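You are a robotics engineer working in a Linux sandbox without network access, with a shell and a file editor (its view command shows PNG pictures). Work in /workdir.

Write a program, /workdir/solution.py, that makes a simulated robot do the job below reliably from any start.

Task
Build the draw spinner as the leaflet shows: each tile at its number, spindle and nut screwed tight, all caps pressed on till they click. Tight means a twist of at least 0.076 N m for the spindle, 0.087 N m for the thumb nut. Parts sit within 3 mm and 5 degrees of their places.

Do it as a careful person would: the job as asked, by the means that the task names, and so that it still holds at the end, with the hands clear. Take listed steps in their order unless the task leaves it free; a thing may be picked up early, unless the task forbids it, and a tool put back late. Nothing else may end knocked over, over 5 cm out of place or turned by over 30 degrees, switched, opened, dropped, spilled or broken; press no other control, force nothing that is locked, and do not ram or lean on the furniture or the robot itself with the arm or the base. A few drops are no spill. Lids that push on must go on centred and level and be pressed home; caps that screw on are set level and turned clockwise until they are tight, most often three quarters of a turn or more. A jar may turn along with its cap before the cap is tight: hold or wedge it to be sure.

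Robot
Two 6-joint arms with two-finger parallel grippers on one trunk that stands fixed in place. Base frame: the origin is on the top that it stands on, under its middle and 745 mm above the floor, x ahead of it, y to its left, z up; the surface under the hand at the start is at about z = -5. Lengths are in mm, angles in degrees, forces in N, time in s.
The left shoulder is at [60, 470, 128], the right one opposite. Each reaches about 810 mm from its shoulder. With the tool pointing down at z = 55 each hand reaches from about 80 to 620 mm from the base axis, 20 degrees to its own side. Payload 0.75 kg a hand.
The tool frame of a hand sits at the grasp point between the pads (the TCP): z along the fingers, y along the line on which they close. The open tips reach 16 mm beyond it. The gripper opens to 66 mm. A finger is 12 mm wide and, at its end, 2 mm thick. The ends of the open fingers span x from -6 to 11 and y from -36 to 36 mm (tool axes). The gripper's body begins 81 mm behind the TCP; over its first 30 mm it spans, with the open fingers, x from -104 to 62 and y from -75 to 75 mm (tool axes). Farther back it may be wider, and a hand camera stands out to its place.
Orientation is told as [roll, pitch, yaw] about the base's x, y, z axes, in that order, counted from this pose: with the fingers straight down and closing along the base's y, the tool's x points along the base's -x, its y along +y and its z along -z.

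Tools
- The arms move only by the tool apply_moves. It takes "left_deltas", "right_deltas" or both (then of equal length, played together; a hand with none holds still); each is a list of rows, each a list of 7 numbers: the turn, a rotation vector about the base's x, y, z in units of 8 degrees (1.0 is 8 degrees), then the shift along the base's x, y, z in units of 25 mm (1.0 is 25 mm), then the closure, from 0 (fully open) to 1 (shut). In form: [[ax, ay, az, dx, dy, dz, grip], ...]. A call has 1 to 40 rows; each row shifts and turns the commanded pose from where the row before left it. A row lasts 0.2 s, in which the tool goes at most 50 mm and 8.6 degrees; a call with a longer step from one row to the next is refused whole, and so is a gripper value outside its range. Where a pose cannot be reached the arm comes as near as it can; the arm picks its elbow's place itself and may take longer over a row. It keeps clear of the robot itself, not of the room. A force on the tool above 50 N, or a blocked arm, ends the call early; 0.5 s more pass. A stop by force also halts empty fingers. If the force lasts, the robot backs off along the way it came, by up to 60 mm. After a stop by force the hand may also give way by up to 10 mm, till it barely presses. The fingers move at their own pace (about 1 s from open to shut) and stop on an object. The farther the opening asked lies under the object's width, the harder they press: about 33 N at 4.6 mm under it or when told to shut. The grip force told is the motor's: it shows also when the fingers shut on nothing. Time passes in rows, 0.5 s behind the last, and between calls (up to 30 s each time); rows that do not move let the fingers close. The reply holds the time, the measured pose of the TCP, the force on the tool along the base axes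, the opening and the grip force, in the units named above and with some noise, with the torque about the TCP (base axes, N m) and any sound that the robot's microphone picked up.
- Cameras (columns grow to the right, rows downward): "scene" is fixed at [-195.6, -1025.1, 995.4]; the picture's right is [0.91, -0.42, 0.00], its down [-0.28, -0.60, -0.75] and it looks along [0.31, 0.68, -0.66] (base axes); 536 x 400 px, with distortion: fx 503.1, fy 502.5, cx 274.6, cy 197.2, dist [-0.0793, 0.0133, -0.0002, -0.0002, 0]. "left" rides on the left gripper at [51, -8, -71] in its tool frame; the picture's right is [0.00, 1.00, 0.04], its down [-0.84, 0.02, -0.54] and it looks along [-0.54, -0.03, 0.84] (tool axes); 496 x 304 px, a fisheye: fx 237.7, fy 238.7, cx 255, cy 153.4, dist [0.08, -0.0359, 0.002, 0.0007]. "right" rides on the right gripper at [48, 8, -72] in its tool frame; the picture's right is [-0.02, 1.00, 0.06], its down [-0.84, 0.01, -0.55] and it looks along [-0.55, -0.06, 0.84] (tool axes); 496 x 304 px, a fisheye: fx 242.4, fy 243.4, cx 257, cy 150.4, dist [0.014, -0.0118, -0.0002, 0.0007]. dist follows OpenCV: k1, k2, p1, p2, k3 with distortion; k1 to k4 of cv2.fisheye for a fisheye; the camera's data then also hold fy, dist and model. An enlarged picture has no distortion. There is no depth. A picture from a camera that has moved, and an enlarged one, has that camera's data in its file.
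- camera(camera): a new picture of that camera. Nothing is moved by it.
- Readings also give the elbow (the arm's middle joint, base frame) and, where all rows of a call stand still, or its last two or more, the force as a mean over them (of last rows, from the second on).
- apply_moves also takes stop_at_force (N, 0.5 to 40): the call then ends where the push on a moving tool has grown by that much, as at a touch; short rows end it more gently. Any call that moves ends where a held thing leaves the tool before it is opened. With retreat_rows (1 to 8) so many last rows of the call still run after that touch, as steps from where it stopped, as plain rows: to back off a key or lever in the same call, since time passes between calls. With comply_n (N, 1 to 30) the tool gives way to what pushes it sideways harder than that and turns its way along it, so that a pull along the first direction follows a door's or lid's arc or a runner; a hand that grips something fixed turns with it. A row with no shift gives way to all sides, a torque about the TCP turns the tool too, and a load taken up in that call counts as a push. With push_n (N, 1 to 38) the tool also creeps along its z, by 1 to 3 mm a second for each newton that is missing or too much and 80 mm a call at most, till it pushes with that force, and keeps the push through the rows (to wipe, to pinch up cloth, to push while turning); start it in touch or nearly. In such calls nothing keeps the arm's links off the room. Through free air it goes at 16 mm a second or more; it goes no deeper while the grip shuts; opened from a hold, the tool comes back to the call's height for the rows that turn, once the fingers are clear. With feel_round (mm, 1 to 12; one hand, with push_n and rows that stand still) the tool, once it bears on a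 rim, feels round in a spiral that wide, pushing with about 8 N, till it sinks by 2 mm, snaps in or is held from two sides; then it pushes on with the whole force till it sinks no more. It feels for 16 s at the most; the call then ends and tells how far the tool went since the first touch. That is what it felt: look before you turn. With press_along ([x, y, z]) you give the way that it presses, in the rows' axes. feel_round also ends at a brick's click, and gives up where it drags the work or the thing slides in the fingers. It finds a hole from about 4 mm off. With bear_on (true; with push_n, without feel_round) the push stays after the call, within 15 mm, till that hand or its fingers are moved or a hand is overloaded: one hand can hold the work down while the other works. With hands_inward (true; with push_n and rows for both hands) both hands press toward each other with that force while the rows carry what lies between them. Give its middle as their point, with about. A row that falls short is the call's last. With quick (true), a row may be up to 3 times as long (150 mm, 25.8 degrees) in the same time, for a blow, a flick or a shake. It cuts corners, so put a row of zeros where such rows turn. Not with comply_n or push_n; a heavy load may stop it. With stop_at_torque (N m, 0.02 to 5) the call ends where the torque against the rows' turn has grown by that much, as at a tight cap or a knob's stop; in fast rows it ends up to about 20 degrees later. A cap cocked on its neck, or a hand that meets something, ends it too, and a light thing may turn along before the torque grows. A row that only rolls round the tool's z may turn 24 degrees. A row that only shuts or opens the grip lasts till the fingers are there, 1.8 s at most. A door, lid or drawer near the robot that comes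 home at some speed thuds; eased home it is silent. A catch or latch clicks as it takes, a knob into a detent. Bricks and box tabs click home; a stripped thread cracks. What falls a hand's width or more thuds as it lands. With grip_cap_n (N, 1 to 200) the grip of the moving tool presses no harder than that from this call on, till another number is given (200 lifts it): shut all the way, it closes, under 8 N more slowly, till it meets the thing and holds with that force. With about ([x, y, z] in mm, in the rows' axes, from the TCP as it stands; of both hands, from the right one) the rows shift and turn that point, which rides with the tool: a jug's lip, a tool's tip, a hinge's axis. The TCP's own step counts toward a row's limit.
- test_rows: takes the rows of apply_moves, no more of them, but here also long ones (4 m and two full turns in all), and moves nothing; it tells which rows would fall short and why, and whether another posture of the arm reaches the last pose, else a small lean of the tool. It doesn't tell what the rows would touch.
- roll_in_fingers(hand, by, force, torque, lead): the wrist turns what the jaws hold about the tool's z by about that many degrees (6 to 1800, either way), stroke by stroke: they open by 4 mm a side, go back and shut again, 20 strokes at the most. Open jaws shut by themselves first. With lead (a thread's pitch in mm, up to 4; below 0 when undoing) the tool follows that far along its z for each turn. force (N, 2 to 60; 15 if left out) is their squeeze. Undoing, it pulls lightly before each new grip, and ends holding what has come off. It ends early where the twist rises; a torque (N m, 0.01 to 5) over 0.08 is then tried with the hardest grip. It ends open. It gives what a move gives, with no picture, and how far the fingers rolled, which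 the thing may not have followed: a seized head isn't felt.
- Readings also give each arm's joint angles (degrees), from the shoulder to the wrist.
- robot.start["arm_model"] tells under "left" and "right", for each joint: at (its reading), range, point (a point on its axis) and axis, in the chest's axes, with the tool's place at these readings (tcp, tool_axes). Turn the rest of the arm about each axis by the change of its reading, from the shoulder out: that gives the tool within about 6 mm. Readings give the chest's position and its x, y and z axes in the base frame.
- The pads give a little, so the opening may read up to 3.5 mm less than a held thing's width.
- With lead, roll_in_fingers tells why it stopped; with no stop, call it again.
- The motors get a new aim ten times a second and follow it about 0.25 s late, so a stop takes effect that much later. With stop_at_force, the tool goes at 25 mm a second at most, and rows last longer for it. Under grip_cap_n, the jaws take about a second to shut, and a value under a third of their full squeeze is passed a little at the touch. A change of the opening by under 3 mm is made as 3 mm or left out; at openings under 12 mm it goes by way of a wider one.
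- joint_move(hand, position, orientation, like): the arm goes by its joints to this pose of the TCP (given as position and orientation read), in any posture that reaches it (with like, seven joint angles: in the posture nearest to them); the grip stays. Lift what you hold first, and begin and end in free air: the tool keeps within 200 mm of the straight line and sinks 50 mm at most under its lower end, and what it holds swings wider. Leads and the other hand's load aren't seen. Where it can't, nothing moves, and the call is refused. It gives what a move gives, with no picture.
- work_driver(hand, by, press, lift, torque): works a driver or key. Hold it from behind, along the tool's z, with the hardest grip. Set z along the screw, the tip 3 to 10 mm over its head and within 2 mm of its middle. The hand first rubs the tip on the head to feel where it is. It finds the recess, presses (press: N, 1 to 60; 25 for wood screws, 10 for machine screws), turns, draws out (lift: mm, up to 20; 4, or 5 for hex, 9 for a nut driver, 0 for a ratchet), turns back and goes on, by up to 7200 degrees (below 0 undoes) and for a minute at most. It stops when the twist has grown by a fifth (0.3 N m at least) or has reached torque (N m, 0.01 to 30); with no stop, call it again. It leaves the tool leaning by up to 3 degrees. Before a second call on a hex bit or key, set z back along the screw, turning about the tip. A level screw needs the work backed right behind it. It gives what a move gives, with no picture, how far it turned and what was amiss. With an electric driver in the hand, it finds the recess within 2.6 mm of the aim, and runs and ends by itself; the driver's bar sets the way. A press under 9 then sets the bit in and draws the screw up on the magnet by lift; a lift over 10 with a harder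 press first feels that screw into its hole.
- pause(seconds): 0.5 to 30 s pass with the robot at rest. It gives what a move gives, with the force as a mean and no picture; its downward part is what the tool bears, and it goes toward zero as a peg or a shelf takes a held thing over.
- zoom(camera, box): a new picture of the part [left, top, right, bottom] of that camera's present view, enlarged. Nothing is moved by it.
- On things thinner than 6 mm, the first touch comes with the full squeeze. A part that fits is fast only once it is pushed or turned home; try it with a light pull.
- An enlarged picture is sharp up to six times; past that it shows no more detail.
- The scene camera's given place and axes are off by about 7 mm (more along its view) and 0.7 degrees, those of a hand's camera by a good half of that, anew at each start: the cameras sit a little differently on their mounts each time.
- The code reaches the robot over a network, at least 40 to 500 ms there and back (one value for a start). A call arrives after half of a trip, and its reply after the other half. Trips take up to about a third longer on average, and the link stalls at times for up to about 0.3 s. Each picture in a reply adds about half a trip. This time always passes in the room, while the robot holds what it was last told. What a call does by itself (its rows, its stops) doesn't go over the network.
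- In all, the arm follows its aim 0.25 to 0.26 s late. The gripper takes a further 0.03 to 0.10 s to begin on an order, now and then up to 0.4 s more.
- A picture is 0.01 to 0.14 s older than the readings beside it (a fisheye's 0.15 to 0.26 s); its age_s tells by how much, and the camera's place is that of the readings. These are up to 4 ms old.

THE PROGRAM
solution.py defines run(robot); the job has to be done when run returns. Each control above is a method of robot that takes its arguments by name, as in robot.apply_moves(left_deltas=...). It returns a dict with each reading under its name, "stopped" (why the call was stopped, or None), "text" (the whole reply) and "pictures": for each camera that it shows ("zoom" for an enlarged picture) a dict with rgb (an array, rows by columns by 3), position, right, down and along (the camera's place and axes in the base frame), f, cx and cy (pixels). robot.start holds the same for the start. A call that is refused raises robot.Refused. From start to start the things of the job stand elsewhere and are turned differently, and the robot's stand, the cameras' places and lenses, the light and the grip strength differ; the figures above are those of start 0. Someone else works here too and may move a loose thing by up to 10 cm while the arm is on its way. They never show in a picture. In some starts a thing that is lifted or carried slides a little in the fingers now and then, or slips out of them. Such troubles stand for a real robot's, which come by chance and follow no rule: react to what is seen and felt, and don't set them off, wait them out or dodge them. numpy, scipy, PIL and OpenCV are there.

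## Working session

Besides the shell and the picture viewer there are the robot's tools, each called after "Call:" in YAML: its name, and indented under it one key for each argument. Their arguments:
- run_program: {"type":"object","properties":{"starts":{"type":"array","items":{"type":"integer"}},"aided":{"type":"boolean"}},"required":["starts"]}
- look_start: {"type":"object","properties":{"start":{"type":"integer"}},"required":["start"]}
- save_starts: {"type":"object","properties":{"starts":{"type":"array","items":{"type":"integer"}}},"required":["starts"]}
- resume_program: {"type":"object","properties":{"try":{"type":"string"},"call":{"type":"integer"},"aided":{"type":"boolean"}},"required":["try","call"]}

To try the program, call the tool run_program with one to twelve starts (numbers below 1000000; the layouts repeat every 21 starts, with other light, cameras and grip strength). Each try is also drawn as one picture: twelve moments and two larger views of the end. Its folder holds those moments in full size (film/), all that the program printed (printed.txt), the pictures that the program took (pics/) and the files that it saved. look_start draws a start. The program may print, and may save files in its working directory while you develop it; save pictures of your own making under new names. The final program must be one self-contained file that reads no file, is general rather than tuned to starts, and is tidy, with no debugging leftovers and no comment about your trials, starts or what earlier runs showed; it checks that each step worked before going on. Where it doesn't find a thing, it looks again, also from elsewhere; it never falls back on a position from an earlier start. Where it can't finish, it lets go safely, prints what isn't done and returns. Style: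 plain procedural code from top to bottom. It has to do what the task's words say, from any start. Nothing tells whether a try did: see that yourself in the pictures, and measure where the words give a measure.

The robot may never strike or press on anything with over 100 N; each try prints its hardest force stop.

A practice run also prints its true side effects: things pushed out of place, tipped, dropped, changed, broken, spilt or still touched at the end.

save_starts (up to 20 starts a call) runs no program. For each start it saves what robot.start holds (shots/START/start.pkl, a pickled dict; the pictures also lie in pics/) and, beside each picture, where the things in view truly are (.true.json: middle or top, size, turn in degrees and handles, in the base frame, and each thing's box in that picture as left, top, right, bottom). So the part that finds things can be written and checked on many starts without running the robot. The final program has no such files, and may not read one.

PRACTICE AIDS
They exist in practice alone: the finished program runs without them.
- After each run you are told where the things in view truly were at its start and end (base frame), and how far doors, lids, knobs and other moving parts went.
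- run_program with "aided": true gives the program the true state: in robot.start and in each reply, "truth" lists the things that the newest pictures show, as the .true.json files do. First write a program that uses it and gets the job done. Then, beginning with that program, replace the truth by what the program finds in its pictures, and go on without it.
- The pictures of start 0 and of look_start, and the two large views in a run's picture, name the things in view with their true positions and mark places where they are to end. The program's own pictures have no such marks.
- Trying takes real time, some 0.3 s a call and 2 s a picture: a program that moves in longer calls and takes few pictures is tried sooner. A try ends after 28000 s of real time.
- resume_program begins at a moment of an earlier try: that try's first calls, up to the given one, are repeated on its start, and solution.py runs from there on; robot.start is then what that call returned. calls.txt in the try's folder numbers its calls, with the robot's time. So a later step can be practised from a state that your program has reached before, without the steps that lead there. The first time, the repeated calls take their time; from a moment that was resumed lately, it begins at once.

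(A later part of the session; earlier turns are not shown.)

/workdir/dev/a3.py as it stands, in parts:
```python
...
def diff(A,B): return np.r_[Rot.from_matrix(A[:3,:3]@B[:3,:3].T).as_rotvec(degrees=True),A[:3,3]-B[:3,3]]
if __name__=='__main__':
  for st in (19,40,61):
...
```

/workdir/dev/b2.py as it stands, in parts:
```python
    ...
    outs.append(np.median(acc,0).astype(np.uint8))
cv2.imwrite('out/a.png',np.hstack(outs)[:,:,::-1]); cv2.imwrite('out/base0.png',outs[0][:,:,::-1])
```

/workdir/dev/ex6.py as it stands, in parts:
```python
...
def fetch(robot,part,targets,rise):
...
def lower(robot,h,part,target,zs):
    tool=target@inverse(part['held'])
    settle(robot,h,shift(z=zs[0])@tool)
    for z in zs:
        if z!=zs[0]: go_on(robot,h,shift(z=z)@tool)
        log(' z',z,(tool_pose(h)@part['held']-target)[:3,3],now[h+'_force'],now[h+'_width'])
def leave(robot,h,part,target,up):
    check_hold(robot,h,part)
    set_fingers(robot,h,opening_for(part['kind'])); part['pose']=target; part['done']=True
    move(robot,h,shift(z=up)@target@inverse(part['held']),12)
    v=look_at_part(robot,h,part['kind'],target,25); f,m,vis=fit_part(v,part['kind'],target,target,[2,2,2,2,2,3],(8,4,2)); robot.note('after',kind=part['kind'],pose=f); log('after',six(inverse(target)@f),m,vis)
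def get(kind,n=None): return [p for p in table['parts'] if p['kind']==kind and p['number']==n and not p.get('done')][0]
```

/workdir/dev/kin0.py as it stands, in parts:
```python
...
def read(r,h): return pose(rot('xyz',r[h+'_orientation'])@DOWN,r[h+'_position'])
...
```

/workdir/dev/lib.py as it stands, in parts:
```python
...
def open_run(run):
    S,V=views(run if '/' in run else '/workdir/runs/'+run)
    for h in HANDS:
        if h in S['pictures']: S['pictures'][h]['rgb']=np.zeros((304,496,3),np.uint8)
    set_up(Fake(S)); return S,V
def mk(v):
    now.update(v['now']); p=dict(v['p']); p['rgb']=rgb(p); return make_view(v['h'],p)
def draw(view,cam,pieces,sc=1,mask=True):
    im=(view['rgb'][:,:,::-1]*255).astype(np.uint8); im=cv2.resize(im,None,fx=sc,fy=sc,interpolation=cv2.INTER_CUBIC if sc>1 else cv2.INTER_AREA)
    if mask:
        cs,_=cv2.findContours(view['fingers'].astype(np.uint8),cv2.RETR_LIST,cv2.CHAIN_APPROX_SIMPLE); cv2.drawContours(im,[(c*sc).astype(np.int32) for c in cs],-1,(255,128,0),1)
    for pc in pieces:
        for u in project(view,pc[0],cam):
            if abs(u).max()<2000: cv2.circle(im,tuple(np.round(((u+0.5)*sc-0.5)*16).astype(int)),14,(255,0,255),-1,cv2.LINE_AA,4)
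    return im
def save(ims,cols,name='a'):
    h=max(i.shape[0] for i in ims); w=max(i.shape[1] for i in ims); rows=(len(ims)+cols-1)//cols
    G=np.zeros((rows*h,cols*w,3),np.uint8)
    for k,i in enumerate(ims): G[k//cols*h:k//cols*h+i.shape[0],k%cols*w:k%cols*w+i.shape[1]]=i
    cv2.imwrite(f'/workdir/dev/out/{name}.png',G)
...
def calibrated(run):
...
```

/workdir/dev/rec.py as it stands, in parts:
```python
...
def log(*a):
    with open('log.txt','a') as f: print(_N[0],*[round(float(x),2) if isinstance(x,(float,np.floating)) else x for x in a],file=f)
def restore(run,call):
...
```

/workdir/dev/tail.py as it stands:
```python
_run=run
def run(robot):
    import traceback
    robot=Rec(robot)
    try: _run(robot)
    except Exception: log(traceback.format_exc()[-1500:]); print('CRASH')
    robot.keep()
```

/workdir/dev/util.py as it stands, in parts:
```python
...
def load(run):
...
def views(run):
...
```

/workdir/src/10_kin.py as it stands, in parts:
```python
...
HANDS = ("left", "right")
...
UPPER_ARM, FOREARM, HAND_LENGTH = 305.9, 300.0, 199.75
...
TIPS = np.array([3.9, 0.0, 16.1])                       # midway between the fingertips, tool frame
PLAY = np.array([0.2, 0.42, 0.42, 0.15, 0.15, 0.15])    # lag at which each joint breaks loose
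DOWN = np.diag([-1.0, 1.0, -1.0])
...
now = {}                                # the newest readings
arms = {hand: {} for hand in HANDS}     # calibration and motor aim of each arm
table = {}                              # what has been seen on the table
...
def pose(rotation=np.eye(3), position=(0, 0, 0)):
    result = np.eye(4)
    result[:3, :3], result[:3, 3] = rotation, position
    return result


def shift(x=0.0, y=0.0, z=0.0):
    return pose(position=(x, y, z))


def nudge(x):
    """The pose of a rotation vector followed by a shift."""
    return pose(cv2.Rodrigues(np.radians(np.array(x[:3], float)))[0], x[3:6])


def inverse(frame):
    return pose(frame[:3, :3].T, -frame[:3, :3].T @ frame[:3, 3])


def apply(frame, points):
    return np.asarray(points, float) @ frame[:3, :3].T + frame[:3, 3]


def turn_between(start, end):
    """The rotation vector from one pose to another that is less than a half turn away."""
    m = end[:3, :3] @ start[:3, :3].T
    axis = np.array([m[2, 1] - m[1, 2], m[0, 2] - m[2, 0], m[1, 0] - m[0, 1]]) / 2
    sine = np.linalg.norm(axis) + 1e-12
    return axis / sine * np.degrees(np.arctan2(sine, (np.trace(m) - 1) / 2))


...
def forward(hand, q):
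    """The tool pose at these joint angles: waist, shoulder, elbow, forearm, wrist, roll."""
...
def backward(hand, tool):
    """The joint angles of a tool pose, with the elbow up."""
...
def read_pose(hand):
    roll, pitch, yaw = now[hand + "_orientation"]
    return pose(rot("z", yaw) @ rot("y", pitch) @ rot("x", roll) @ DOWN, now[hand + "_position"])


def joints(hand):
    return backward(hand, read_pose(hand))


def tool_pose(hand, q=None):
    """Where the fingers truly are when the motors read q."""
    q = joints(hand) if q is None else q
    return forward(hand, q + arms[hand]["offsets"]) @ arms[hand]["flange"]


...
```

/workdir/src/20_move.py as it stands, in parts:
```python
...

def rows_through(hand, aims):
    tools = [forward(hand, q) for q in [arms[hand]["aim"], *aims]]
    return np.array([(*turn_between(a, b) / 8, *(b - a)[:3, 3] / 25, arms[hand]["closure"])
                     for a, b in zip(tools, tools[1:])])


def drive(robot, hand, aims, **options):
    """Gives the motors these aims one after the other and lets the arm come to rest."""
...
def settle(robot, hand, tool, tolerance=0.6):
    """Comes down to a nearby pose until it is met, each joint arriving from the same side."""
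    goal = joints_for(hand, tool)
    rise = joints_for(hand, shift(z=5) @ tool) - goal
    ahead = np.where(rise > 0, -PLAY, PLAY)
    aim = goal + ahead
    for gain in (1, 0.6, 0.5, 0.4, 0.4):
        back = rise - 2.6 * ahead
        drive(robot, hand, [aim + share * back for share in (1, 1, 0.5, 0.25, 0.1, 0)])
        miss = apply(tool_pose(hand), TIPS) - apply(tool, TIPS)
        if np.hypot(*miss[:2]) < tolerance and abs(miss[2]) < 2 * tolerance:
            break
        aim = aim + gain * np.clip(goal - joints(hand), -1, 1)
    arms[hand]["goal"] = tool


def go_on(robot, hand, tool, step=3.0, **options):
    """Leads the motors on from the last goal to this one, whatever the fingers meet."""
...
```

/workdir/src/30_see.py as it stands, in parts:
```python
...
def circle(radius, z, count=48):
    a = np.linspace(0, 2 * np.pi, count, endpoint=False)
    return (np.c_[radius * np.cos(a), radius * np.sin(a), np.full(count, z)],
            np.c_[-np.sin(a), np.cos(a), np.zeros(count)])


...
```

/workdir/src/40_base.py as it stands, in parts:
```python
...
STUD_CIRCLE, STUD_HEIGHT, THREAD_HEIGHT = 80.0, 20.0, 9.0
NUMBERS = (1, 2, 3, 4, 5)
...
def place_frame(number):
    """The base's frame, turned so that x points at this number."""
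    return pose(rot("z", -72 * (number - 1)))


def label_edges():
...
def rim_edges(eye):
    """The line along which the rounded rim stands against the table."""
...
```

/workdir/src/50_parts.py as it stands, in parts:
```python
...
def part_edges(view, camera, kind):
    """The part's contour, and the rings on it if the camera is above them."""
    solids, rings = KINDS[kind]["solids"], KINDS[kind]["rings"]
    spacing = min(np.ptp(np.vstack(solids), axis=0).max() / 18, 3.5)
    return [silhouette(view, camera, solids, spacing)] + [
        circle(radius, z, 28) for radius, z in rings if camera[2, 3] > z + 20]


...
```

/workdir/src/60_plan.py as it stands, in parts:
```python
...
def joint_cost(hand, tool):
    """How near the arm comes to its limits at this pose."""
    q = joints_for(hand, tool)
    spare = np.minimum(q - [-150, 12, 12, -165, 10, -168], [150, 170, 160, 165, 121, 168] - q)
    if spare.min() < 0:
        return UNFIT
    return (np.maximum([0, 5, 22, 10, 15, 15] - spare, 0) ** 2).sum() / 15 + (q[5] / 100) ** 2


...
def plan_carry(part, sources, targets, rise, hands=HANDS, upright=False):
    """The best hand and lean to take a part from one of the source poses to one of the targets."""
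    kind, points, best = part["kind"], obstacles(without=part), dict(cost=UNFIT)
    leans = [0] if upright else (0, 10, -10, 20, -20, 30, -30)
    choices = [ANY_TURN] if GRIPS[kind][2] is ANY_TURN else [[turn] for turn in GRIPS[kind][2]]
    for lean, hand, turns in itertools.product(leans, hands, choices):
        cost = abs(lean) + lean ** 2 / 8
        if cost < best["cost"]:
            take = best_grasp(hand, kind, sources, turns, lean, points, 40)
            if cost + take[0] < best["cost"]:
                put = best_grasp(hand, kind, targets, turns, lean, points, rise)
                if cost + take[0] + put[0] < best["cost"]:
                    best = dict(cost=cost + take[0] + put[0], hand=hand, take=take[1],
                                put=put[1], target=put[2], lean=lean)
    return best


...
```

```bash
cd /workdir; cat runs/014_start3/log.txt | cut -c1-150 | head -90
```

```text
72 PLAN tile 1 left 38.48 0
76 close tile [-0.  -0.  -0.1 -1.6  1.4  1. ] 0.84
81 at [ 0.1  0.   0.1 -0.6 -1.  -0.4]
83 shut 54.8 32.8 [-0.4  0.2 -0.2  1.2  0.1  0.1] 0.85 0.88
87 held 54.8 [ 0.4  0.1 -0.1  0.2 -0.1 -0.2] 0.8 0.88
88 base [ 0.  -0.1 -0.1  0.2  0.9  0.1] [ 31  36 120  58  65 140]
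91  z 23 [ 0.3  0.2 23.3] [0.6, -1.5, 2.6] 54.8
92  z 15 [-0.3 -0.7 16.5] [0.7, -2.3, 3.4] 54.8
93  z 8 [-0.5 -0.7  9.9] [-0.6, -2.2, 3.2] 54.8
94  z 0 [-0.6 -0.9  1.3] [0.9, -1.6, 4.0] 54.8
95  z -5 [-0.4 -1.1 -0. ] [0.6, -2.8, 8.7] 54.8
96 held 54.8 [ 0.1 -0.  -0.2  0.1 -0.1  0.2] 0.81 0.88
99 after [ 0.1  0.6  0.3 -0.1  0.4 -0.7] 0.81 1.0
99 PLAN tile 2 left 37.16 0
103 close tile [-0.  -0.  -0.   0.2 -1.8  0.6] 0.79
108 at [-0.1 -0.1  0.2 -0.3 -0.1  0.5]
110 shut 54.8 32.6 [ 0.1  0.3  0.3 -0.1 -0.2 -0.3] 0.65 0.86
114 held 54.8 [-0.2  0.4 -0.1  0.2 -0.2 -0.2] 0.81 0.87
115 base [-0.  -0.1 -0.2  0.5  0.7 -0. ] [ 31  33 120  47  52 140]
119  z 23 [ 0.   0.1 23.6] [0.8, -1.4, 3.5] 54.8
120  z 15 [ 0.2 -0.4 16.5] [1.4, -1.8, 3.5] 54.8
121  z 8 [ 0.1 -0.4  9. ] [1.7, -1.6, 3.0] 54.8
122  z 0 [ 0.1 -0.3  1.3] [1.1, -1.2, 3.5] 54.8
123  z -5 [ 0.3 -0.4 -1.1] [2.9, -4.4, 9.7] 54.8
124 held 54.8 [-0.2  0.2 -0.   0.2 -0.2 -0.1] 0.73 0.88
127 after [-0.1  0.7 -0.  -0.1  0.1 -1.6] 0.78 1.0
127 PLAN tile 3 left 39.44 0
131 close tile [-0.   0.  -0.2  1.2 -1.2 -0.4] 0.85
137 at [ 0.1 -0.2 -0.1 -0.7 -1.4  0.5]
139 shut 54.8 32.5 [-0.5  0.4 -0.3 -0.8 -0.8 -0.6] 0.69 0.87
143 held 54.8 [-0.7 -2.1 -0.1 -0.7  0.2  6.8] 0.53 0.9
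144 base [-0.   0.  -0.1  0.8 -0.1 -0.8] [ 33  34 120  43  49 140]
149  z 23 [-0.4 -0.8 23.4] [2.1, -1.9, 3.1] 54.8
150  z 15 [-0.7 -0.5 15.4] [1.9, -1.7, 3.2] 54.8
151  z 8 [-0.5 -0.4  7.5] [-0.1, -0.9, 2.6] 54.8
152  z 0 [-0.3 -0.8  4.3] [6.8, -8.1, 11.7] 54.8
153  z -5 [-0.2 -1.   4.3] [4.5, -5.8, 15.1] 54.8
154 held 54.8 [ 0.3 -4.9 -0.4 -0.7 -0.4  1.9] 0.36 0.88
157 after [ 1.5 -0.7  0.   0.4 -1.2 -2.3] 0.62 1.0
157 relay 10000.0 53.08 1.5 0 [147.9 -13.  -10.2]
161 close tile [-0.1  0.  -0.1  2.   1.8  1. ] 0.89
166 at [-0.   0.2 -0.2  0.7 -0.3 -0.9]
168 shut 54.8 33.2 [-0.1 -0.1 -0.1  0.1  0.8  0.2] 0.84 0.87
172 held 54.8 [ 0.   0.4 -0.5  0.5  0.1  3.1] 0.75 0.88
175 PLAN tile 4 right 50.73 0
179 close tile [-0.6 -0.6  0.6 -1.  -1.5 -4.9] 0.88
185 at [ 0.  -0.   0.2 -0.9  0.8  0.2]
187 shut 54.8 33.0 [-0.1 -0.4 -0.1 -0.7  0.7  0.5] 0.91 0.87
191 held 54.8 [-0.2  0.1  0.   0.1 -0.  -0. ] 0.84 0.87
192 base [ 0.   0.1  0.1 -0.1  0.6  0.1] [ 29  31 120  21  38 140]
197  z 23 [ 1.7  1.6 26.3] [4.8, 6.2, 2.4] 54.8
198  z 15 [ 1.6  1.5 20.9] [5.6, 6.0, 4.9] 54.8
199  z 8 [-0.   0.1 14. ] [-1.1, -3.0, 2.9] 54.8
200  z 0 [0.  0.1 6.7] [3.1, 2.6, 3.6] 54.8
201  z -5 [0.1 0.1 3.1] [1.8, 1.3, 3.7] 54.8
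202 held 54.8 [ 0.1  0.4  0.   0.1  0.1 -0.1] 0.78 0.86
205 after [ 0.8 -0.5 -0.5  0.2  0.2 -0. ] 0.7 1.0
205 relay 10000.0 271.07 1.99 30 [174.    0.  -10.2]
210 close tile [ 0.  -0.  -0.2  0.4 -1.7  0.9] 0.85
215 at [-0.  -0.   0.1  0.  -0.3 -0.4]
217 shut 54.8 32.8 [ 0.3 -0.2  0.1 -0.7 -0.3  0.2] 0.82 0.85
221 held 54.8 [-0.3  0.6 -0.1 -0.1  0.1 -0.2] 0.84 0.85
224 PLAN tile 5 right 37.22 0
228 close tile [ 0.1  0.4  0.2  1.2  1.5 -2.1] 0.95
235 at [ 0.  -0.2 -0.  -0.2 -0.6 -1.4]
237 shut 54.8 33.0 [-0.  -0.2 -0.2  0.5 -0.4  0.3] 0.9 0.86
241 held 54.8 [ 0.2  0.3  0.1  0.   0.  -0.2] 0.77 0.86
242 base [-0.  -0.2 -0.  -0.3  0.8 -0. ] [ 29  30 120  22  37 140]
247  z 23 [-1.1 -2.4 21.6] [-1.4, -2.5, 1.4] 54.8
248  z 15 [ 0.3 -0.4 16. ] [1.9, 1.5, 3.0] 54.8
249  z 8 [ 0.2 -0.6  9.6] [1.2, 0.7, 3.0] 54.8
250  z 0 [ 0.1 -0.5  1.2] [0.6, 0.4, 4.2] 54.8
251  z -5 [ 0.1 -0.4 -0.5] [3.2, 3.8, 10.5] 54.8
252 held 54.8 [-0.1  0.3 -0.1 -0.   0.2 -0.1] 0.69 0.86
255 after [ 0.2  0.   0.1 -0.1  0.3 -0.9] 0.84 1.0
```

```bash
cd /workdir/dev; cat > d1.py <<'E'
from lib import *
import sys
run=sys.argv[1]; S,V=calibrated(run); L=load(run)
st={}
with open(f'/workdir/runs/{run}/state.pkl','rb') as f:
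    while True:
        try: n,a,t=pickle.load(f); st[n]=a
        except EOFError: break
for n,name,kw,r,t in L:
    if name=='apply_moves' and any(int(a.split('-')[0])<=n<=int(a.split('-')[1]) for a in sys.argv[2:]):
        h=[k for k in kw if 'deltas' in k][0][:-7]; now.update(r); print(n,h,'aim-q',st[n][h]['aim']-joints(h),'q',joints(h),'tips',apply(tool_pose(h),TIPS),r[h+'_force'])
E
python3 d1.py 014_start3 193-201 243-250 145-150
```

```text
145 left aim-q [-0.11 -1.08 -0.18  0.15  0.13 -0.24] q [-49.2   34.94  41.76  -1.26  84.33  14.63] tips [412.44  53.76  46.99] [7.6, -11.6, 6.8]
146 left aim-q [-0.08 -1.72 -0.77  0.18  0.53 -0.21] q [-49.53  34.91  41.77  -1.29  84.2   14.51] tips [410.23  51.33  46.69] [1.8, -2.5, 3.5]
147 left aim-q [-0.05 -1.73 -0.64  0.13  0.37  0.05] q [-49.54  34.54  41.28  -1.22  84.6   14.27] tips [410.39  51.3   45.69] [0.7, -0.4, 2.5]
148 left aim-q [ 0.12 -1.59 -0.43  0.09  0.28  0.13] q [-49.69  34.27  41.01  -1.19  84.7   14.32] tips [409.67  50.12  44.48] [1.1, -1.5, 3.3]
149 left aim-q [ 0.04 -1.52 -0.31  0.24  0.19 -0.15] q [-49.54  34.2   40.95  -1.37  84.75  14.69] tips [410.23  50.62  44.16] [2.1, -1.9, 3.1]
150 left aim-q [ 0.04 -1.66 -0.57  0.25  0.31 -0.18] q [-49.54  34.03  42.17  -1.38  83.36  14.72] tips [409.87  50.98  36.17] [1.9, -1.7, 3.2]
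193 right aim-q [ 0.16 -0.54 -0.11  0.26 -0.01  0.01] q [52.74 31.25 36.55  0.72 84.17 10.17] tips [396.73 -26.82  41.66] [1.8, 2.5, -1.8]
194 right aim-q [ 0.38 -0.72 -0.47 -0.    0.11  0.2 ] q [52.48 31.33 36.39  1.4  84.19  9.84] tips [397.2  -26.27  43.2 ] [-0.2, -1.3, -1.6]
195 right aim-q [ 0.52 -0.84  0.16  0.17  0.08  0.29] q [52.47 31.33 35.54  1.06 84.29  9.87] tips [400.2  -24.56  47.63] [7.8, 7.9, 1.8]
196 right aim-q [ 0.61 -0.94 -0.13  0.05 -0.26  0.24] q [52.5  31.33 36.07  1.21 84.64  9.99] tips [397.32 -26.82  44.92] [-4.3, -6.5, -1.0]
197 right aim-q [ 0.5  -0.92  0.35  0.16 -0.01  0.27] q [52.69 31.24 35.57  1.08 84.26  9.98] tips [398.39 -23.38  46.54] [4.8, 6.2, 2.4]
198 right aim-q [ 0.53 -1.2   0.35  0.08 -0.16  0.23] q [52.66 31.27 36.65  1.16 83.09 10.02] tips [398.28 -23.43  41.22] [5.6, 6.0, 4.9]
199 right aim-q [ 0.43 -1.49 -0.19  0.22 -0.25  0.23] q [52.76 31.3  38.05  1.01 82.06 10.02] tips [396.67 -24.82  34.27] [-1.1, -3.0, 2.9]
200 right aim-q [ 0.47 -1.77 -0.59  0.16  0.09  0.1 ] q [52.72 31.25 39.36  1.08 80.48 10.15] tips [396.77 -24.84  26.94] [3.1, 2.6, 3.6]
201 right aim-q [ 0.46 -2.07 -0.88  0.19  0.28  0.11] q [52.73 31.31 40.18  1.05 79.52 10.14] tips [396.81 -24.89  23.32] [1.8, 1.3, 3.7]
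243 right aim-q [ 0.46 -0.79 -0.11 -0.26  0.77  0.38] q [58.36 45.09 61.19  1.22 72.45 87.32] tips [322.2  -34.96  44.37] [3.4, 4.6, 1.5]
244 right aim-q [ 0.5  -1.14  0.14 -0.03  0.33  0.49] q [58.57 45.08 60.4   0.87 73.81 87.44] tips [321.13 -35.56  48.2 ] [0.5, 1.7, 2.9]
245 right aim-q [ 0.5  -1.33 -0.23 -0.19  0.49  0.52] q [58.61 45.05 60.92  1.18 73.38 87.48] tips [319.33 -35.74  45.4 ] [-1.5, -3.2, 1.4]
246 right aim-q [ 0.52 -1.31 -0.01 -0.24  0.53  0.58] q [58.58 44.87 60.57  1.19 73.34 87.46] tips [320.35 -34.4   45.49] [1.1, 0.6, 3.5]
247 right aim-q [ 0.52 -1.24 -0.41 -0.14  0.3   0.56] q [58.61 44.74 61.01  1.05 73.58 87.51] tips [318.88 -37.41  42.23] [-1.4, -2.5, 1.4]
248 right aim-q [ 0.54 -1.21  0.17 -0.16  0.16  0.61] q [58.58 44.22 61.16  1.07 72.5  87.46] tips [320.3  -35.41  36.79] [1.9, 1.5, 3.0]
249 right aim-q [ 0.55 -1.23  0.25 -0.16 -0.05  0.63] q [58.58 43.78 61.67  1.07 71.65 87.45] tips [320.17 -35.63  30.39] [1.2, 0.7, 3.0]
250 right aim-q [ 0.53 -1.12  0.33 -0.16 -0.12  0.54] q [58.59 43.14 62.23  1.08 70.55 87.54] tips [320.03 -35.55  21.87] [0.6, 0.4, 4.2]
```

```bash
cd /workdir/dev; cat > d2.py <<'E'
from lib import *
import sys
def jac(h,q):
    T=forward(h,q); J=[]
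    for k in range(6):
        U=forward(h,q+np.eye(6)[k]*.01); J.append(np.r_[(U-T)[:3,3]/1000,np.radians(turn_between(T,U))]/np.radians(.01))
    return np.array(J)
def series(run,h):
    S,V=open_run(run); L=load(run); C=pose(DOWN,S[h+'_position']); out=[]; q0=joints(h)
    for n,name,kw,r,t in L:
        if name=='apply_moves' and h+'_deltas' in kw:
            cs=[backward(h,C)]
            for row in kw[h+'_deltas']:
                C=pose(nudge(np.r_[np.array(row[:3])*8,0,0,0])[:3,:3]@C[:3,:3],C[:3,3]+25*np.array(row[3:6])); cs.append(backward(h,C))
            now.update(r); q=joints(h); tau=jac(h,q)@np.r_[r[h+'_force'],r[h+'_torque']]
            out.append((n,q,cs[-1]-q,tau,q-q0,len(cs)-1,r[h+'_width'])); q0=q
    return out
if __name__=='__main__':
    o=series(sys.argv[1],sys.argv[2])
    W=520; G=np.full((2*W,3*W,3),255,np.uint8)
    def plot(i,j,x,y,c,t,xr,yr):
        cv2.putText(G,f'{t} x{xr} y{yr}',(j*W+5,i*W+15),0,.45,(0,0,0),1); cv2.rectangle(G,(j*W,i*W),(j*W+W,i*W+W),(0,0,0)); cv2.line(G,(j*W,i*W+W//2),(j*W+W,i*W+W//2),(200,200,200))
        for a,b,k in zip(x,y,c): cv2.circle(G,(int(j*W+(a-xr[0])/(xr[1]-xr[0])*W),int(i*W+W-(b-yr[0])/(yr[1]-yr[0])*W)),3,(0,0,255) if k>.5 else (255,0,0) if k<-.5 else (0,160,0),-1)
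    Q,E,T,D=[np.array([a[k] for a in o]) for k in (1,2,3,4)]; r=UPPER_ARM*np.cos(np.radians(Q[:,1]))+FOREARM*np.cos(np.radians(Q[:,1]-Q[:,2]))
    for j,k in enumerate((1,2,4)):
        plot(0,j,r,E[:,k],D[:,k],f'lag{k} vs r',(200,620),(-2,2)); plot(1,j,E[:,k],T[:,k],D[:,k],f'tau{k} vs lag',(-2,2),(-6,6) if k<4 else (-1,1))
    cv2.imwrite('out/a.png',G)
E
python3 d2.py 014_start3 left
```

```text
(no output)
```

View /workdir/dev/out/a.png

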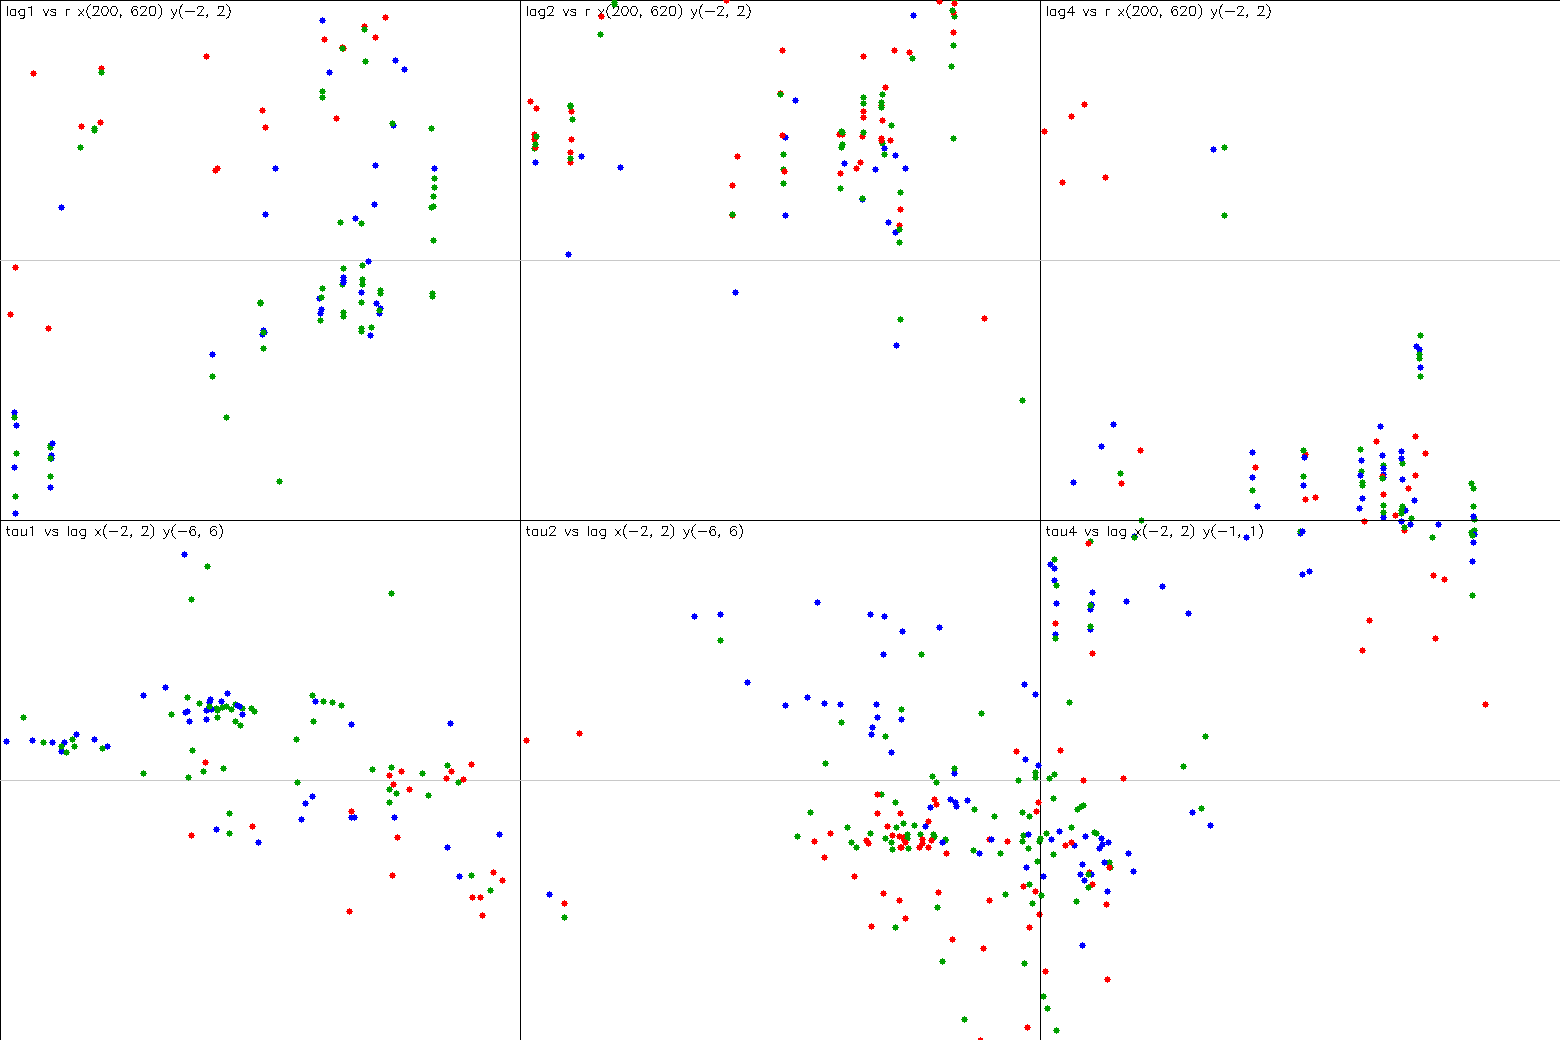

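```bash
cd /workdir/dev; cat > d3.py <<'E'
from d2 import *
K=np.radians([43,265,227,78,37,10])
for run,h,rng in (('014_start3','left',(128,156)),('014_start3','right',(188,201))):
    for n,q,e,tau,d,rows,w in series(run,h):
        if rng[0]<=n<=rng[1]: print(n,rows,'d',d[[1,2,4]],'lag',e[[1,2,4]],'spring',(-tau/K)[[1,2,4]],'rest',(e+tau/K)[[0,1,2,4]])
E
python3 d3.py
```

```text
128 3 d [ 0.01 -0.01  0.02] lag [ 1.63  0.48 -1.68] spring [ 0.47 -0.33  0.16] rest [-0.2   1.15  0.81 -1.84]
129 20 d [1.41 0.87 3.62] lag [ 1.09  0.71 -1.4 ] spring [-0.04  0.85  3.74] rest [-0.07  1.13 -0.15 -5.13]
130 2 d [ 0.11  6.09 -9.27] lag [ 1.29  0.97 -1.84] spring [0.08 0.81 3.79] rest [ 0.2   1.22  0.16 -5.63]
132 3 d [ 0.05  0.08 -0.1 ] lag [ 1.25  0.89 -1.74] spring [-0.03  0.86  3.59] rest [ 0.2   1.28  0.03 -5.33]
133 3 d [-0.59  1.47 -3.04] lag [-0.29  0.97 -1.91] spring [-0.39  0.36  0.35] rest [ 0.51  0.1   0.61 -2.26]
134 7 d [-1.14  0.23 -1.17] lag [-0.38  0.99 -1.54] spring [-0.4   0.4   0.41] rest [ 0.24  0.02  0.59 -1.95]
135 7 d [-0.16  0.16  0.46] lag [-0.29  0.86 -1.63] spring [-0.36  0.4   0.56] rest [ 0.6   0.07  0.46 -2.19]
136 7 d [-0.02 -0.19  0.02] lag [-0.22  0.98 -1.71] spring [-0.35  0.32  0.18] rest [ 0.67  0.13  0.66 -1.89]
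137 5 d [-1.39  1.26 -2.59] lag [-0.41  0.66 -1.66] spring [-0.3   0.35  0.6 ] rest [ 0.12 -0.11  0.31 -2.25]
138 3 d [ 0.06  0.12 -0.2 ] lag [-0.47  0.55 -1.46] spring [-0.38  0.36  0.52] rest [ 0.18 -0.08  0.18 -1.98]
140 5 d [ 6.74 -9.84 17.52] lag [ 1.69  0.74 -2.01] spring [ 0.59 -0.44  0.13] rest [-0.22  1.1   1.18 -2.15]
141 12 d [-25.08 -45.11  21.89] lag [ 2.23  4.07 -3.42] spring [ 0.57 -1.21 -6.41] rest [0.28 1.66 5.28 2.99]
142 3 d [  3.5   17.11 -16.07] lag [ 2.46  2.52 -2.32] spring [-0.23  1.16  6.08] rest [-0.4   2.69  1.35 -8.4 ]
145 7 d [ 0.23  0.29 -0.42] lag [ 1.01  2.03 -2.1 ] spring [-0.93  1.26  3.84] rest [-1.2   1.94  0.77 -5.94]
146 7 d [-0.03  0.   -0.13] lag [ 0.4   1.49 -1.72] spring [-0.42  0.41  0.72] rest [-0.15  0.83  1.08 -2.44]
147 7 d [-0.37 -0.49  0.4 ] lag [ 0.41  1.65 -1.9 ] spring [-0.29  0.21  0.11] rest [ 0.24  0.7   1.44 -2.  ]
148 7 d [-0.27 -0.27  0.09] lag [ 0.56  1.87 -1.99] spring [-0.39  0.32  0.35] rest [ 0.37  0.94  1.55 -2.34]
149 7 d [-0.07 -0.06  0.05] lag [ 0.62  1.99 -2.08] spring [-0.37  0.36  0.62] rest [ 0.56  1.    1.63 -2.7 ]
150 4 d [-0.17  1.22 -1.39] lag [ 0.49  1.75 -1.97] spring [-0.39  0.36  0.58] rest [ 0.52  0.88  1.39 -2.55]
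151 4 d [-0.52  0.57 -0.97] lag [ 0.7   1.98 -2.11] spring [-0.28  0.18 -0.12] rest [-0.23  0.98  1.79 -1.99]
152 4 d [ 0.16  0.92 -1.17] lag [ 0.15  1.9  -2.17] spring [-1.49  1.44  2.64] rest [ 0.16  1.64  0.46 -4.81]
153 3 d [ 0.15  0.27 -0.34] lag [-0.25  2.13 -2.58] spring [-1.81  1.46  1.43] rest [-0.04  1.55  0.67 -4.01]
155 3 d [ 0.03  0.21 -0.47] lag [-0.28  1.92 -2.12] spring [-0.06  0.22  1.09] rest [ 0.36 -0.23  1.7  -3.21]
156 6 d [ 0.94 -3.77  5.88] lag [ 2.34  0.93 -1.76] spring [ 0.61 -0.35  0.37] rest [ 0.04  1.73  1.28 -2.13]
188 4 d [ 5.19 -4.55 10.05] lag [ 1.03 -0.59 -0.96] spring [ 0.41 -0.13  0.8 ] rest [-0.13  0.62 -0.46 -1.76]
189 25 d [-29.28 -52.87  27.04] lag [ 0.73  0.75 -1.55] spring [ 0.59 -1.17 -6.24] rest [-0.11  0.14  1.93  4.68]
190 2 d [ 4.42 11.5  -9.84] lag [ 2.45  1.63 -1.79] spring [-0.21  1.14  6.61] rest [-0.5   2.66  0.49 -8.4 ]
193 7 d [ 0.94  2.26 -1.84] lag [ 1.54  1.19 -1.69] spring [0.16 0.06 1.05] rest [ 0.04  1.39  1.13 -2.74]
194 7 d [ 0.07 -0.16  0.02] lag [ 1.35  0.82 -1.57] spring [ 0.19 -0.17 -0.24] rest [-0.12  1.16  0.99 -1.33]
195 7 d [ 0.   -0.85  0.1 ] lag [ 1.24  1.47 -1.6 ] spring [-0.35  0.73  3.27] rest [-0.55  1.59  0.74 -4.88]
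196 7 d [0.   0.54 0.35] lag [ 1.15  1.19 -1.95] spring [ 0.21 -0.49 -2.23] rest [0.07 0.95 1.68 0.28]
197 7 d [-0.1  -0.5  -0.38] lag [ 1.18  1.69 -1.71] spring [-0.38  0.6   2.32] rest [ 0.33  1.56  1.08 -4.03]
198 4 d [ 0.03  1.08 -1.16] lag [ 0.94  1.76 -1.9 ] spring [-0.7   0.82  2.39] rest [-0.35  1.64  0.95 -4.28]
199 4 d [ 0.03  1.4  -1.04] lag [ 0.69  1.3  -2.02] spring [-0.27 -0.   -1.19] rest [-0.3   0.95  1.3  -0.82]
200 4 d [-0.05  1.31 -1.58] lag [ 0.44  0.97 -1.72] spring [-0.48  0.48  1.  ] rest [-0.33  0.92  0.49 -2.72]
201 3 d [ 0.07  0.82 -0.95] lag [ 0.17  0.72 -1.55] spring [-0.45  0.37  0.41] rest [-0.18  0.62  0.35 -1.96]
```

```bash
cd /workdir/dev; cat > d4.py <<'E'
from d2 import *
for run in ['014_start3']+[f'009_start{k}' for k in (0,1,2,3,4,5)]:
  for h in HANDS:
    o=series(run,h)[1:]; Q,E,T,D=[np.array([a[k] for a in o]) for k in (1,2,3,4)]; ok=abs(D)>0.8
    r2=np.cos(np.radians(Q[:,1]-Q[:,2])); r1=(np.cos(np.radians(Q[:,1]))+r2)/2
    Cs=[forward(h,q+e) for q,e in zip(Q,E)]
    short=np.array([a[5]<8 for a in o]); ok&=short[:,None]|np.array([1,0,0,0,0,1],bool)
    def res(x,full=False):
        R=nudge(x[:6]); A=np.array([backward(h,pose(C[:3,:3]@R[:3,:3],C[:3,3]+x[3:6])) for C in Cs])
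        e=A-Q-x[6:12]*np.sign(D); e[:,1]-=x[12]*r1+x[14]*(r1-.7)*np.sign(D[:,1]); e[:,2]-=x[13]*r2
        return e if full else np.r_[e[ok]/.15,x/([2,2,2,9,9,9]+[1]*9)]
    s=least_squares(res,np.zeros(15),loss='soft_l1'); e=res(s.x,True)
    print(run,h,'play',s.x[6:12],'sag',s.x[12:],'sd',np.array([1.48*np.median(abs(e[ok[:,k],k])) for k in (0,1,2,4,5)]))
E
python3 d4.py
```

```text
014_start3 left play [0.28 0.71 0.43 0.27 0.02 0.28] sag [ 1.47 -0.64  0.77] sd [0.2  0.14 0.25 0.24 0.24]
014_start3 right play [0.28 0.67 0.23 0.22 0.12 0.25] sag [ 1.46 -0.42  0.16] sd [0.18 0.2  0.35 0.31 0.26]
009_start0 left play [0.13 0.7  0.61 0.16 0.24 0.46] sag [ 0.91 -0.68 -0.56] sd [0.09 0.18 0.28 0.12 0.21]
009_start0 right play [0.25 0.58 0.57 0.09 0.24 0.5 ] sag [ 1.2  -0.57  0.56] sd [0.14 0.12 0.22 0.2  0.2 ]
009_start1 left play [0.23 0.64 0.43 0.1  0.24 0.38] sag [ 1.56 -0.4   0.66] sd [0.2  0.23 0.27 0.18 0.28]
009_start1 right play [0.16 0.67 0.67 0.08 0.29 0.5 ] sag [ 1.17 -0.63  0.87] sd [0.12 0.16 0.23 0.15 0.19]
009_start2 left play [0.4  0.58 0.52 0.25 0.19 0.41] sag [ 1.75 -0.42  0.96] sd [0.2  0.26 0.19 0.1  0.21]
009_start2 right play [0.37 0.53 0.55 0.11 0.24 0.49] sag [ 0.83 -0.85  0.14] sd [0.17 0.22 0.17 0.31 0.12]
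009_start3 left play [0.26 0.66 0.59 0.2  0.24 0.35] sag [ 1.57 -0.49  1.21] sd [0.21 0.23 0.19 0.31 0.18]
009_start3 right play [0.34 0.82 0.53 0.17 0.21 0.42] sag [ 1.2  -0.56  1.58] sd [0.07 0.23 0.24 0.2  0.2 ]
009_start4 left play [0.3  0.48 0.45 0.22 0.08 0.45] sag [ 1.49 -0.42  0.09] sd [0.08 0.15 0.16 0.31 0.18]
009_start4 right play [0.22 0.68 0.56 0.05 0.31 0.32] sag [ 1.22 -0.53  0.85] sd [0.15 0.19 0.15 0.18 0.12]
009_start5 left play [0.32 0.4  0.57 0.23 0.17 0.48] sag [ 1.14 -0.9  -0.39] sd [0.06 0.17 0.2  0.21 0.27]
009_start5 right play [0.34 0.67 0.63 0.15 0.22 0.33] sag [ 1.03 -0.7   0.69] sd [0.23 0.24 0.19 0.31 0.32]
```

```bash
cd /workdir; python3 - <<'E'
p='/workdir/src/10_kin.py'; s=open(p).read()
s=s.replace("[0.2, 0.42, 0.42, 0.15, 0.15, 0.15]","[0.27, 0.65, 0.5, 0.16, 0.2, 0.38]")
open(p,'w').write(s)
p='/workdir/src/20_move.py'; s=open(p).read()
s=s.replace('''def rows_through(hand, aims):
    tools = [forward(hand, q) for q in''','''def sag(q):
    """How much the arm's own weight makes the joints lag."""
    upper, fore = np.cos(np.radians([q[1], q[1] - q[2]]))
    return np.array([0, 0.65 * (upper + fore), -0.55 * fore, 0, 0, 0])


def rows_through(hand, aims):
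    tools = [forward(hand, q + sag(q)) for q in''')
s=s.replace("back = rise - 2.6 * ahead","back = rise - 3 * ahead")
open(p,'w').write(s)
p='/workdir/src/60_plan.py'; s=open(p).read()
s=s.replace("(np.maximum([0, 5, 22, 10, 15, 15] - spare, 0) ** 2).sum() / 15","(np.maximum([0, 5, 40, 10, 12, 12] - spare, 0) ** 2).sum() / 8").replace("cost = abs(lean) + lean ** 2 / 8","cost = lean ** 2 / 10")
open(p,'w').write(s)
E
cat > dev/ex6b.py <<'E'
def run(robot):
    now.update(robot.start); restore('014_start3',255); SCALE=(1,)
    for n in NUMBERS:
        part=get('stud cap'); h,target=fetch(robot,part,[table['base']@place_frame(n)@shift(STUD_CIRCLE,0,13)],25)
        if n<3: lower(robot,h,part,target,(11,4,0,-5,-10,-15,-20,-30))
        else:
            lower(robot,h,part,target,(11,2))
            drive(robot,h,[arms[h]['aim']]*3,push_n=(20,30,38)[n-3],feel_round=3,press_along=[0,0,-1]); log(' felt',(tool_pose(h)@part['held']-target)[:3,3],now[h+'_force'],now[h+'_width'],now['time'])
            arms[h]['aim']=joints(h); arms[h]['goal']=tool_pose(h)
        go_on(robot,h,tool_pose(h))
        leave(robot,h,part,target,35)
E
dev/mk.sh dev/rec.py dev/ex6.py dev/ex6b.py dev/tail.py
```

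```text
1136 solution.py
```

Call:
resume_program:
  try: "014_start3"
  call: 255
  aided: true

```text
start 3: the program ran to its end; ended at 727 s after 160 calls; force stops 0; side effects: none; picture: runs/015_start3/film.png
truly, at the start (base frame, mm): yellow team tile middle [256.0, 333.0, 1.0], turned -147.0 degrees; green team tile middle [386.0, 224.0, 1.0], turned 81.0 degrees; red team tile middle [513.0, 398.0, 1.0], turned 35.0 degrees; blue team tile middle [263.0, 437.0, 1.0], turned -48.0 degrees; purple team tile middle [493.0, 261.0, 1.0], turned 59.0 degrees; ball bearing middle [404.0, -249.0, -1.0], turned -15.0 degrees; spinner arrow middle [108.0, -283.0, 4.0], turned -166.0 degrees; white spacer middle [466.0, -171.0, -1.0], turned 174.0 degrees; brass stud cap middle [296.0, -129.0, 0.0], turned 170.0 degrees; brass stud cap middle [373.0, -196.0, 0.0], turned -94.0 degrees; brass stud cap middle [134.0, -133.0, 0.0], turned -26.0 degrees; brass stud cap middle [302.0, -311.0, 0.0], turned 161.0 degrees; brass stud cap middle [290.0, -196.0, 0.0], turned -52.0 degrees; spindle middle [418.0, -186.0, 38.0], turned -87.0 degrees; thumb nut middle [252.0, -259.0, 0.0], turned 64.0 degrees; green end cap middle [148.0, -335.0, 2.0], turned -157.0 degrees
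truly, at the end (base frame, mm): yellow team tile middle [278.0, 44.0, 26.0], turned -105.0 degrees; green team tile middle [339.0, 92.0, 26.0], turned -177.0 degrees; red team tile middle [404.0, 50.0, 26.0], turned 112.0 degrees; blue team tile middle [383.0, -25.0, 26.0], turned 40.0 degrees; purple team tile middle [306.0, -29.0, 26.0], turned -33.0 degrees; ball bearing middle [404.0, -249.0, -1.0], turned -15.0 degrees; spinner arrow middle [108.0, -283.0, 4.0], turned -166.0 degrees; white spacer middle [466.0, -171.0, -1.0], turned 174.0 degrees; brass stud cap middle [264.0, 47.0, 41.0], turned -36.0 degrees; brass stud cap middle [338.0, 106.0, 41.0], turned 58.0 degrees; brass stud cap middle [416.0, 55.0, 41.0], turned -18.0 degrees; brass stud cap middle [391.0, -36.0, 41.0], turned 91.0 degrees; brass stud cap middle [288.0, -35.0, 40.0], turned -113.0 degrees; spindle middle [418.0, -186.0, 38.0], turned -87.0 degrees; thumb nut middle [252.0, -259.0, 0.0], turned 64.0 degrees; green end cap middle [148.0, -335.0, 2.0], turned -157.0 degrees
```

```bash
cd /workdir; ls runs | tail -1; cat runs/015*/log.txt | cut -c1-330 | head -90
```

```text
015_start3
255 PLAN stud cap None right 135.23 0
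259 close stud cap [ 0.   0.   0.  -0.2  1.2  2.6] 0.72
263 at [-0.3 -0.3  0.2  0.1 -0.  -0.2]
265 shut 14.6 32.8 [ 0.2 -0.  -0.6  0.2 -0.2 -0.4] 0.76 0.42
269 held 14.6 [-0.   0.5 -0.2 -0.1  0.   0.1] 0.85 0.42
270 base [-0.   0.3 -0.   0.3  0.8  0.5] [ 22  23 120  11  14 140]
272  z 11 [ 0.5 -0.   9.9] [-2.2, -5.1, 1.6] 14.6
273  z 4 [-0.  -0.3  6.2] [3.2, 3.6, 7.4] 14.6
274  z 0 [-0.3 -0.5  2. ] [2.2, 3.8, 8.1] 14.4
275  z -5 [-0.3 -0.5  1.7] [3.0, 5.8, 13.7] 14.4
276  z -10 [-0.3 -0.5  1.6] [-1.6, -4.7, 14.0] 14.4
277  z -15 [ 0.  -0.6  1.1] [0.8, -1.8, 19.7] 14.4
278  z -20 [ 0.2 -0.7  0.8] [-0.7, -4.6, 24.0] 14.3
279  z -30 [ 1.8  0.7 -2.9] [-2.6, -8.0, 25.8] 14.2
281 held 14.0 [-0.1 -0.   0.2  0.3 -0.  -0.1] 0.12 0.41
284 after [ 1.3  0.  -0.2  1.2  1.6 -3.3] 0.31 1.0
284 relay 269.62 134.38 4.96 -10 [180.    0.  -10.2]
288 close stud cap [ 0.   0.  -0.  -2.4 -3.7  2.1] 0.77
293 at [-0.1  0.1 -0.2  0.8 -0.2 -0.3]
295 shut 14.6 33.2 [-0.1 -0.1  0.7  0.7 -0.8 -0.3] 0.84 0.44
299 held 14.6 [ 0.1  0.1 -0.4  0.   0.  -0.1] 0.86 0.44
302 PLAN stud cap None left 112.55 0
307 close stud cap [ -0.2   0.5 -60.7  -1.2   0.7   1.7] 0.75
312 at [ 0.  -0.1 -0.2  0.4  0.1 -0.6]
314 shut 14.9 33.6 [-0.  -0.2 -0.1  0.2 -0.6 -0.1] 0.5 0.44
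318 held 14.9 [-0.1  1.9  0.3 -0.4  0.   0.5] 0.89 0.43
319 base [ 0.4  0.1 -0.2  0.3  0.6  0.5] [ 24  28 110  44  44 140]
324  z 11 [ 0.8  0.4 11.1] [-0.6, -1.0, 2.8] 14.9
325  z 4 [ 0.4 -0.5  6.3] [0.5, -2.0, 3.5] 14.9
326  z 0 [-0.1 -0.9  2.7] [0.4, -2.8, 3.2] 14.9
327  z -5 [-0.  -1.4  1.9] [2.3, -4.0, 12.5] 14.9
328  z -10 [-0.  -1.6  1.8] [0.6, -3.1, 16.5] 14.9
329  z -15 [ 0.1 -1.9  1.6] [-3.1, -0.5, 22.4] 14.9
330  z -20 [ 0.5 -2.3  0.9] [-5.3, 5.1, 25.5] 14.9
331  z -30 [ 2.  -4.3 -3.3] [-2.4, 2.1, 33.3] 14.2
333 held 14.0 [-0.   1.2  0.1  0.3  0.3 -0.7] 0.45 0.38
336 after [ 0.4  0.8 -0.  -0.9  0.1  2.1] 0.63 1.0
336 relay 185.4 138.8 4.09 0 [180.    0.  -10.2]
336 PLAN stud cap None left 185.4 -20
339 close stud cap [-0.  -0.  -0.  -1.8 -3.1  2.3] 0.71
344 at [ 0.1  0.  -0.3 -0.7 -0.7 -0.6]
346 shut 14.9 33.6 [ 0.4 -0.3 -0.3 -0.9 -1.2 -0. ] 0.63 0.46
349 held 14.9 [ 0.   0.8 -0.1 -0.   0.   0. ] 0.59 0.45
350 base [ 0.   0.  -0.2  0.7  0.2 -1.3] [ 19  19 100  40  53 140]
354  z 11 [ 0.3 -0.3 10.3] [-0.6, -1.2, 2.6] 14.9
355  z 2 [ 0.  -1.7  5.2] [0.8, -2.5, 6.1] 14.9
356 ! apply_moves the left tool went since the first touch: [-1.4, 0.9, -4.2] | stopped in row 4 (left hand): it sank and bears again, or is held from two sides; the commanded pose is now the measured one
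356  felt [-1.2 -1.9  0.1] [1.7, -0.7, 4.7] 14.9 607.1
358 held 14.9 [ 0.1  0.5 -0.1  0.1 -0.1 -0.1] 0.7 0.45
361 after [ 1.1 -0.2  0.  -0.9  0.6  1.1] 0.75 1.0
361 PLAN stud cap None right 142.19 -10
366 close stud cap [-0.   0.  -0.  -0.2  0.5  2.4] 0.69
372 at [ 0.2 -0.   0.  -0.8 -0.4 -0.9]
374 shut 15.0 32.8 [ 0.3 -0.2  0.4 -0.1 -0.4  0.5] 0.57 0.5
377 held 15.0 [ 0.1  1.  -0.2 -0.5  0.   0.9] 0.76 0.49
378 base [-0.  -0.5  0.3  0.2 -0.4  1.2] [ 28  30 120  43  48 140]
383  z 11 [ 0.4  0.1 11.8] [0.0, -0.7, 3.1] 15.0
384  z 2 [0.3 0.6 2.7] [0.8, 2.1, 3.8] 15.0
385 ! apply_moves the right tool went since the first touch: [0.0, 1.1, -4.0]
385  felt [ 0.8  2.4 -1.4] [6.3, 5.1, 9.4] 14.6 670.7
387 held 14.6 [-0.   0.1 -0.2  0.6  0.5 -1.7] 0.47 0.48
388 ! apply_moves right hand out of reach, approached as far as the arm can: row 1 (row 1: the arm can't take that pose from this posture; short by 0.0 mm and 3.0 degrees)
390 after [-0.7  0.5  0.1 -0.3  0.1  1.8] 0.74 1.0
390 PLAN stud cap None right 112.66 0
394 close stud cap [ 0.  -0.   0.  -1.8 -3.4  2.3] 0.72
399 at [-0.  -0.1 -0.2 -0.9 -0.3 -1.1]
401 shut 14.9 33.0 [ 0.1  0.1  0.1  0.2 -0.2 -0.2] 0.78 0.46
404 held 14.9 [ 0.2  1.7 -0.2 -0.2 -0.   0.4] 0.89 0.46
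405 base [-0.3  0.1  0.   0.5  0.7  0.4] [ 44  48 112  28  28 140]
408  z 11 [ 0.   0.5 11.5] [1.9, 0.7, 2.9] 14.9
409  z 2 [-0.2 -0.2  2.7] [1.4, 0.0, 3.9] 14.9
410 ! apply_moves the right tool went since the first touch: [-0.9, -0.2, 0.1]
410  felt [-0.8 -0.3  1.9] [14.2, -1.9, 8.7] 14.9 722.0
412 held 14.9 [-0.   1.3  0.  -0.1 -0.1  0.3] 0.81 0.46
415 after [ 0.  0. -0.  0.  0. -0.] 0.0 0.7
```

```bash
cd /workdir/dev; cat >> lib.py <<'E'
def resumed(run,first):
    calibrated(first); return views('/workdir/runs/'+run)[1]
def show(V,tags,sc=0.6,cols=6,lo=0,hi=1e9,dots=True):
    ims=[]
    for v in V:
        if (v['tag'] in tags or not tags) and lo<=v['n']<=hi:
            w=mk(v); n=v['note']; cam=inverse(n['pose'])@w['camera'] if n.get('pose') is not None else None
            pcs=[] if cam is None or not dots else part_edges(w,cam,n['kind']) if 'kind' in n else [label_edges(),rim_edges(cam[:3,3])]
            im=draw(w,cam,pcs,sc,dots); cv2.putText(im,f"{v['n']} {v['tag']}",(3,14),0,.5,(0,255,255),1); ims.append(im)
    save(ims,cols)
E
cat > d5.py <<'E'
from lib import *
V=resumed('015_start3','014_start3')
keys=set()
for n,name,kw,r,t in load('015_start3'):
    keys|=set(r)
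    if n in(279,410) and 'text' in r: print(r['text'])
print(keys)
show(V,('held','after'),0.62,6,dots=False)
E
python3 d5.py | grep -v "left_\|chest\|elbow\|joint"
```

```text
time: 456.3
right_position: [270.3, 39.4, 48.2]
right_orientation: [-2.4, 1.4, -146.4]
right_force: [-2.6, -8.0, 25.8]
right_torque: [-0.5, 0.18, -0.11]
right_width: 14.2
right_grip_force: 32.5
time: 722.0
right_position: [311.7, -41.1, 53.7]
right_orientation: [-1.4, -1.4, 56.1]
right_force: [14.2, -1.9, 8.7]
right_mean force: [2.13, -3.27, 10.84]
right_torque: [0.01, -0.05, 0.15]
right_width: 14.9
right_grip_force: 33.4
the right tool went since the first touch: [-0.9, -0.2, 0.1]
```

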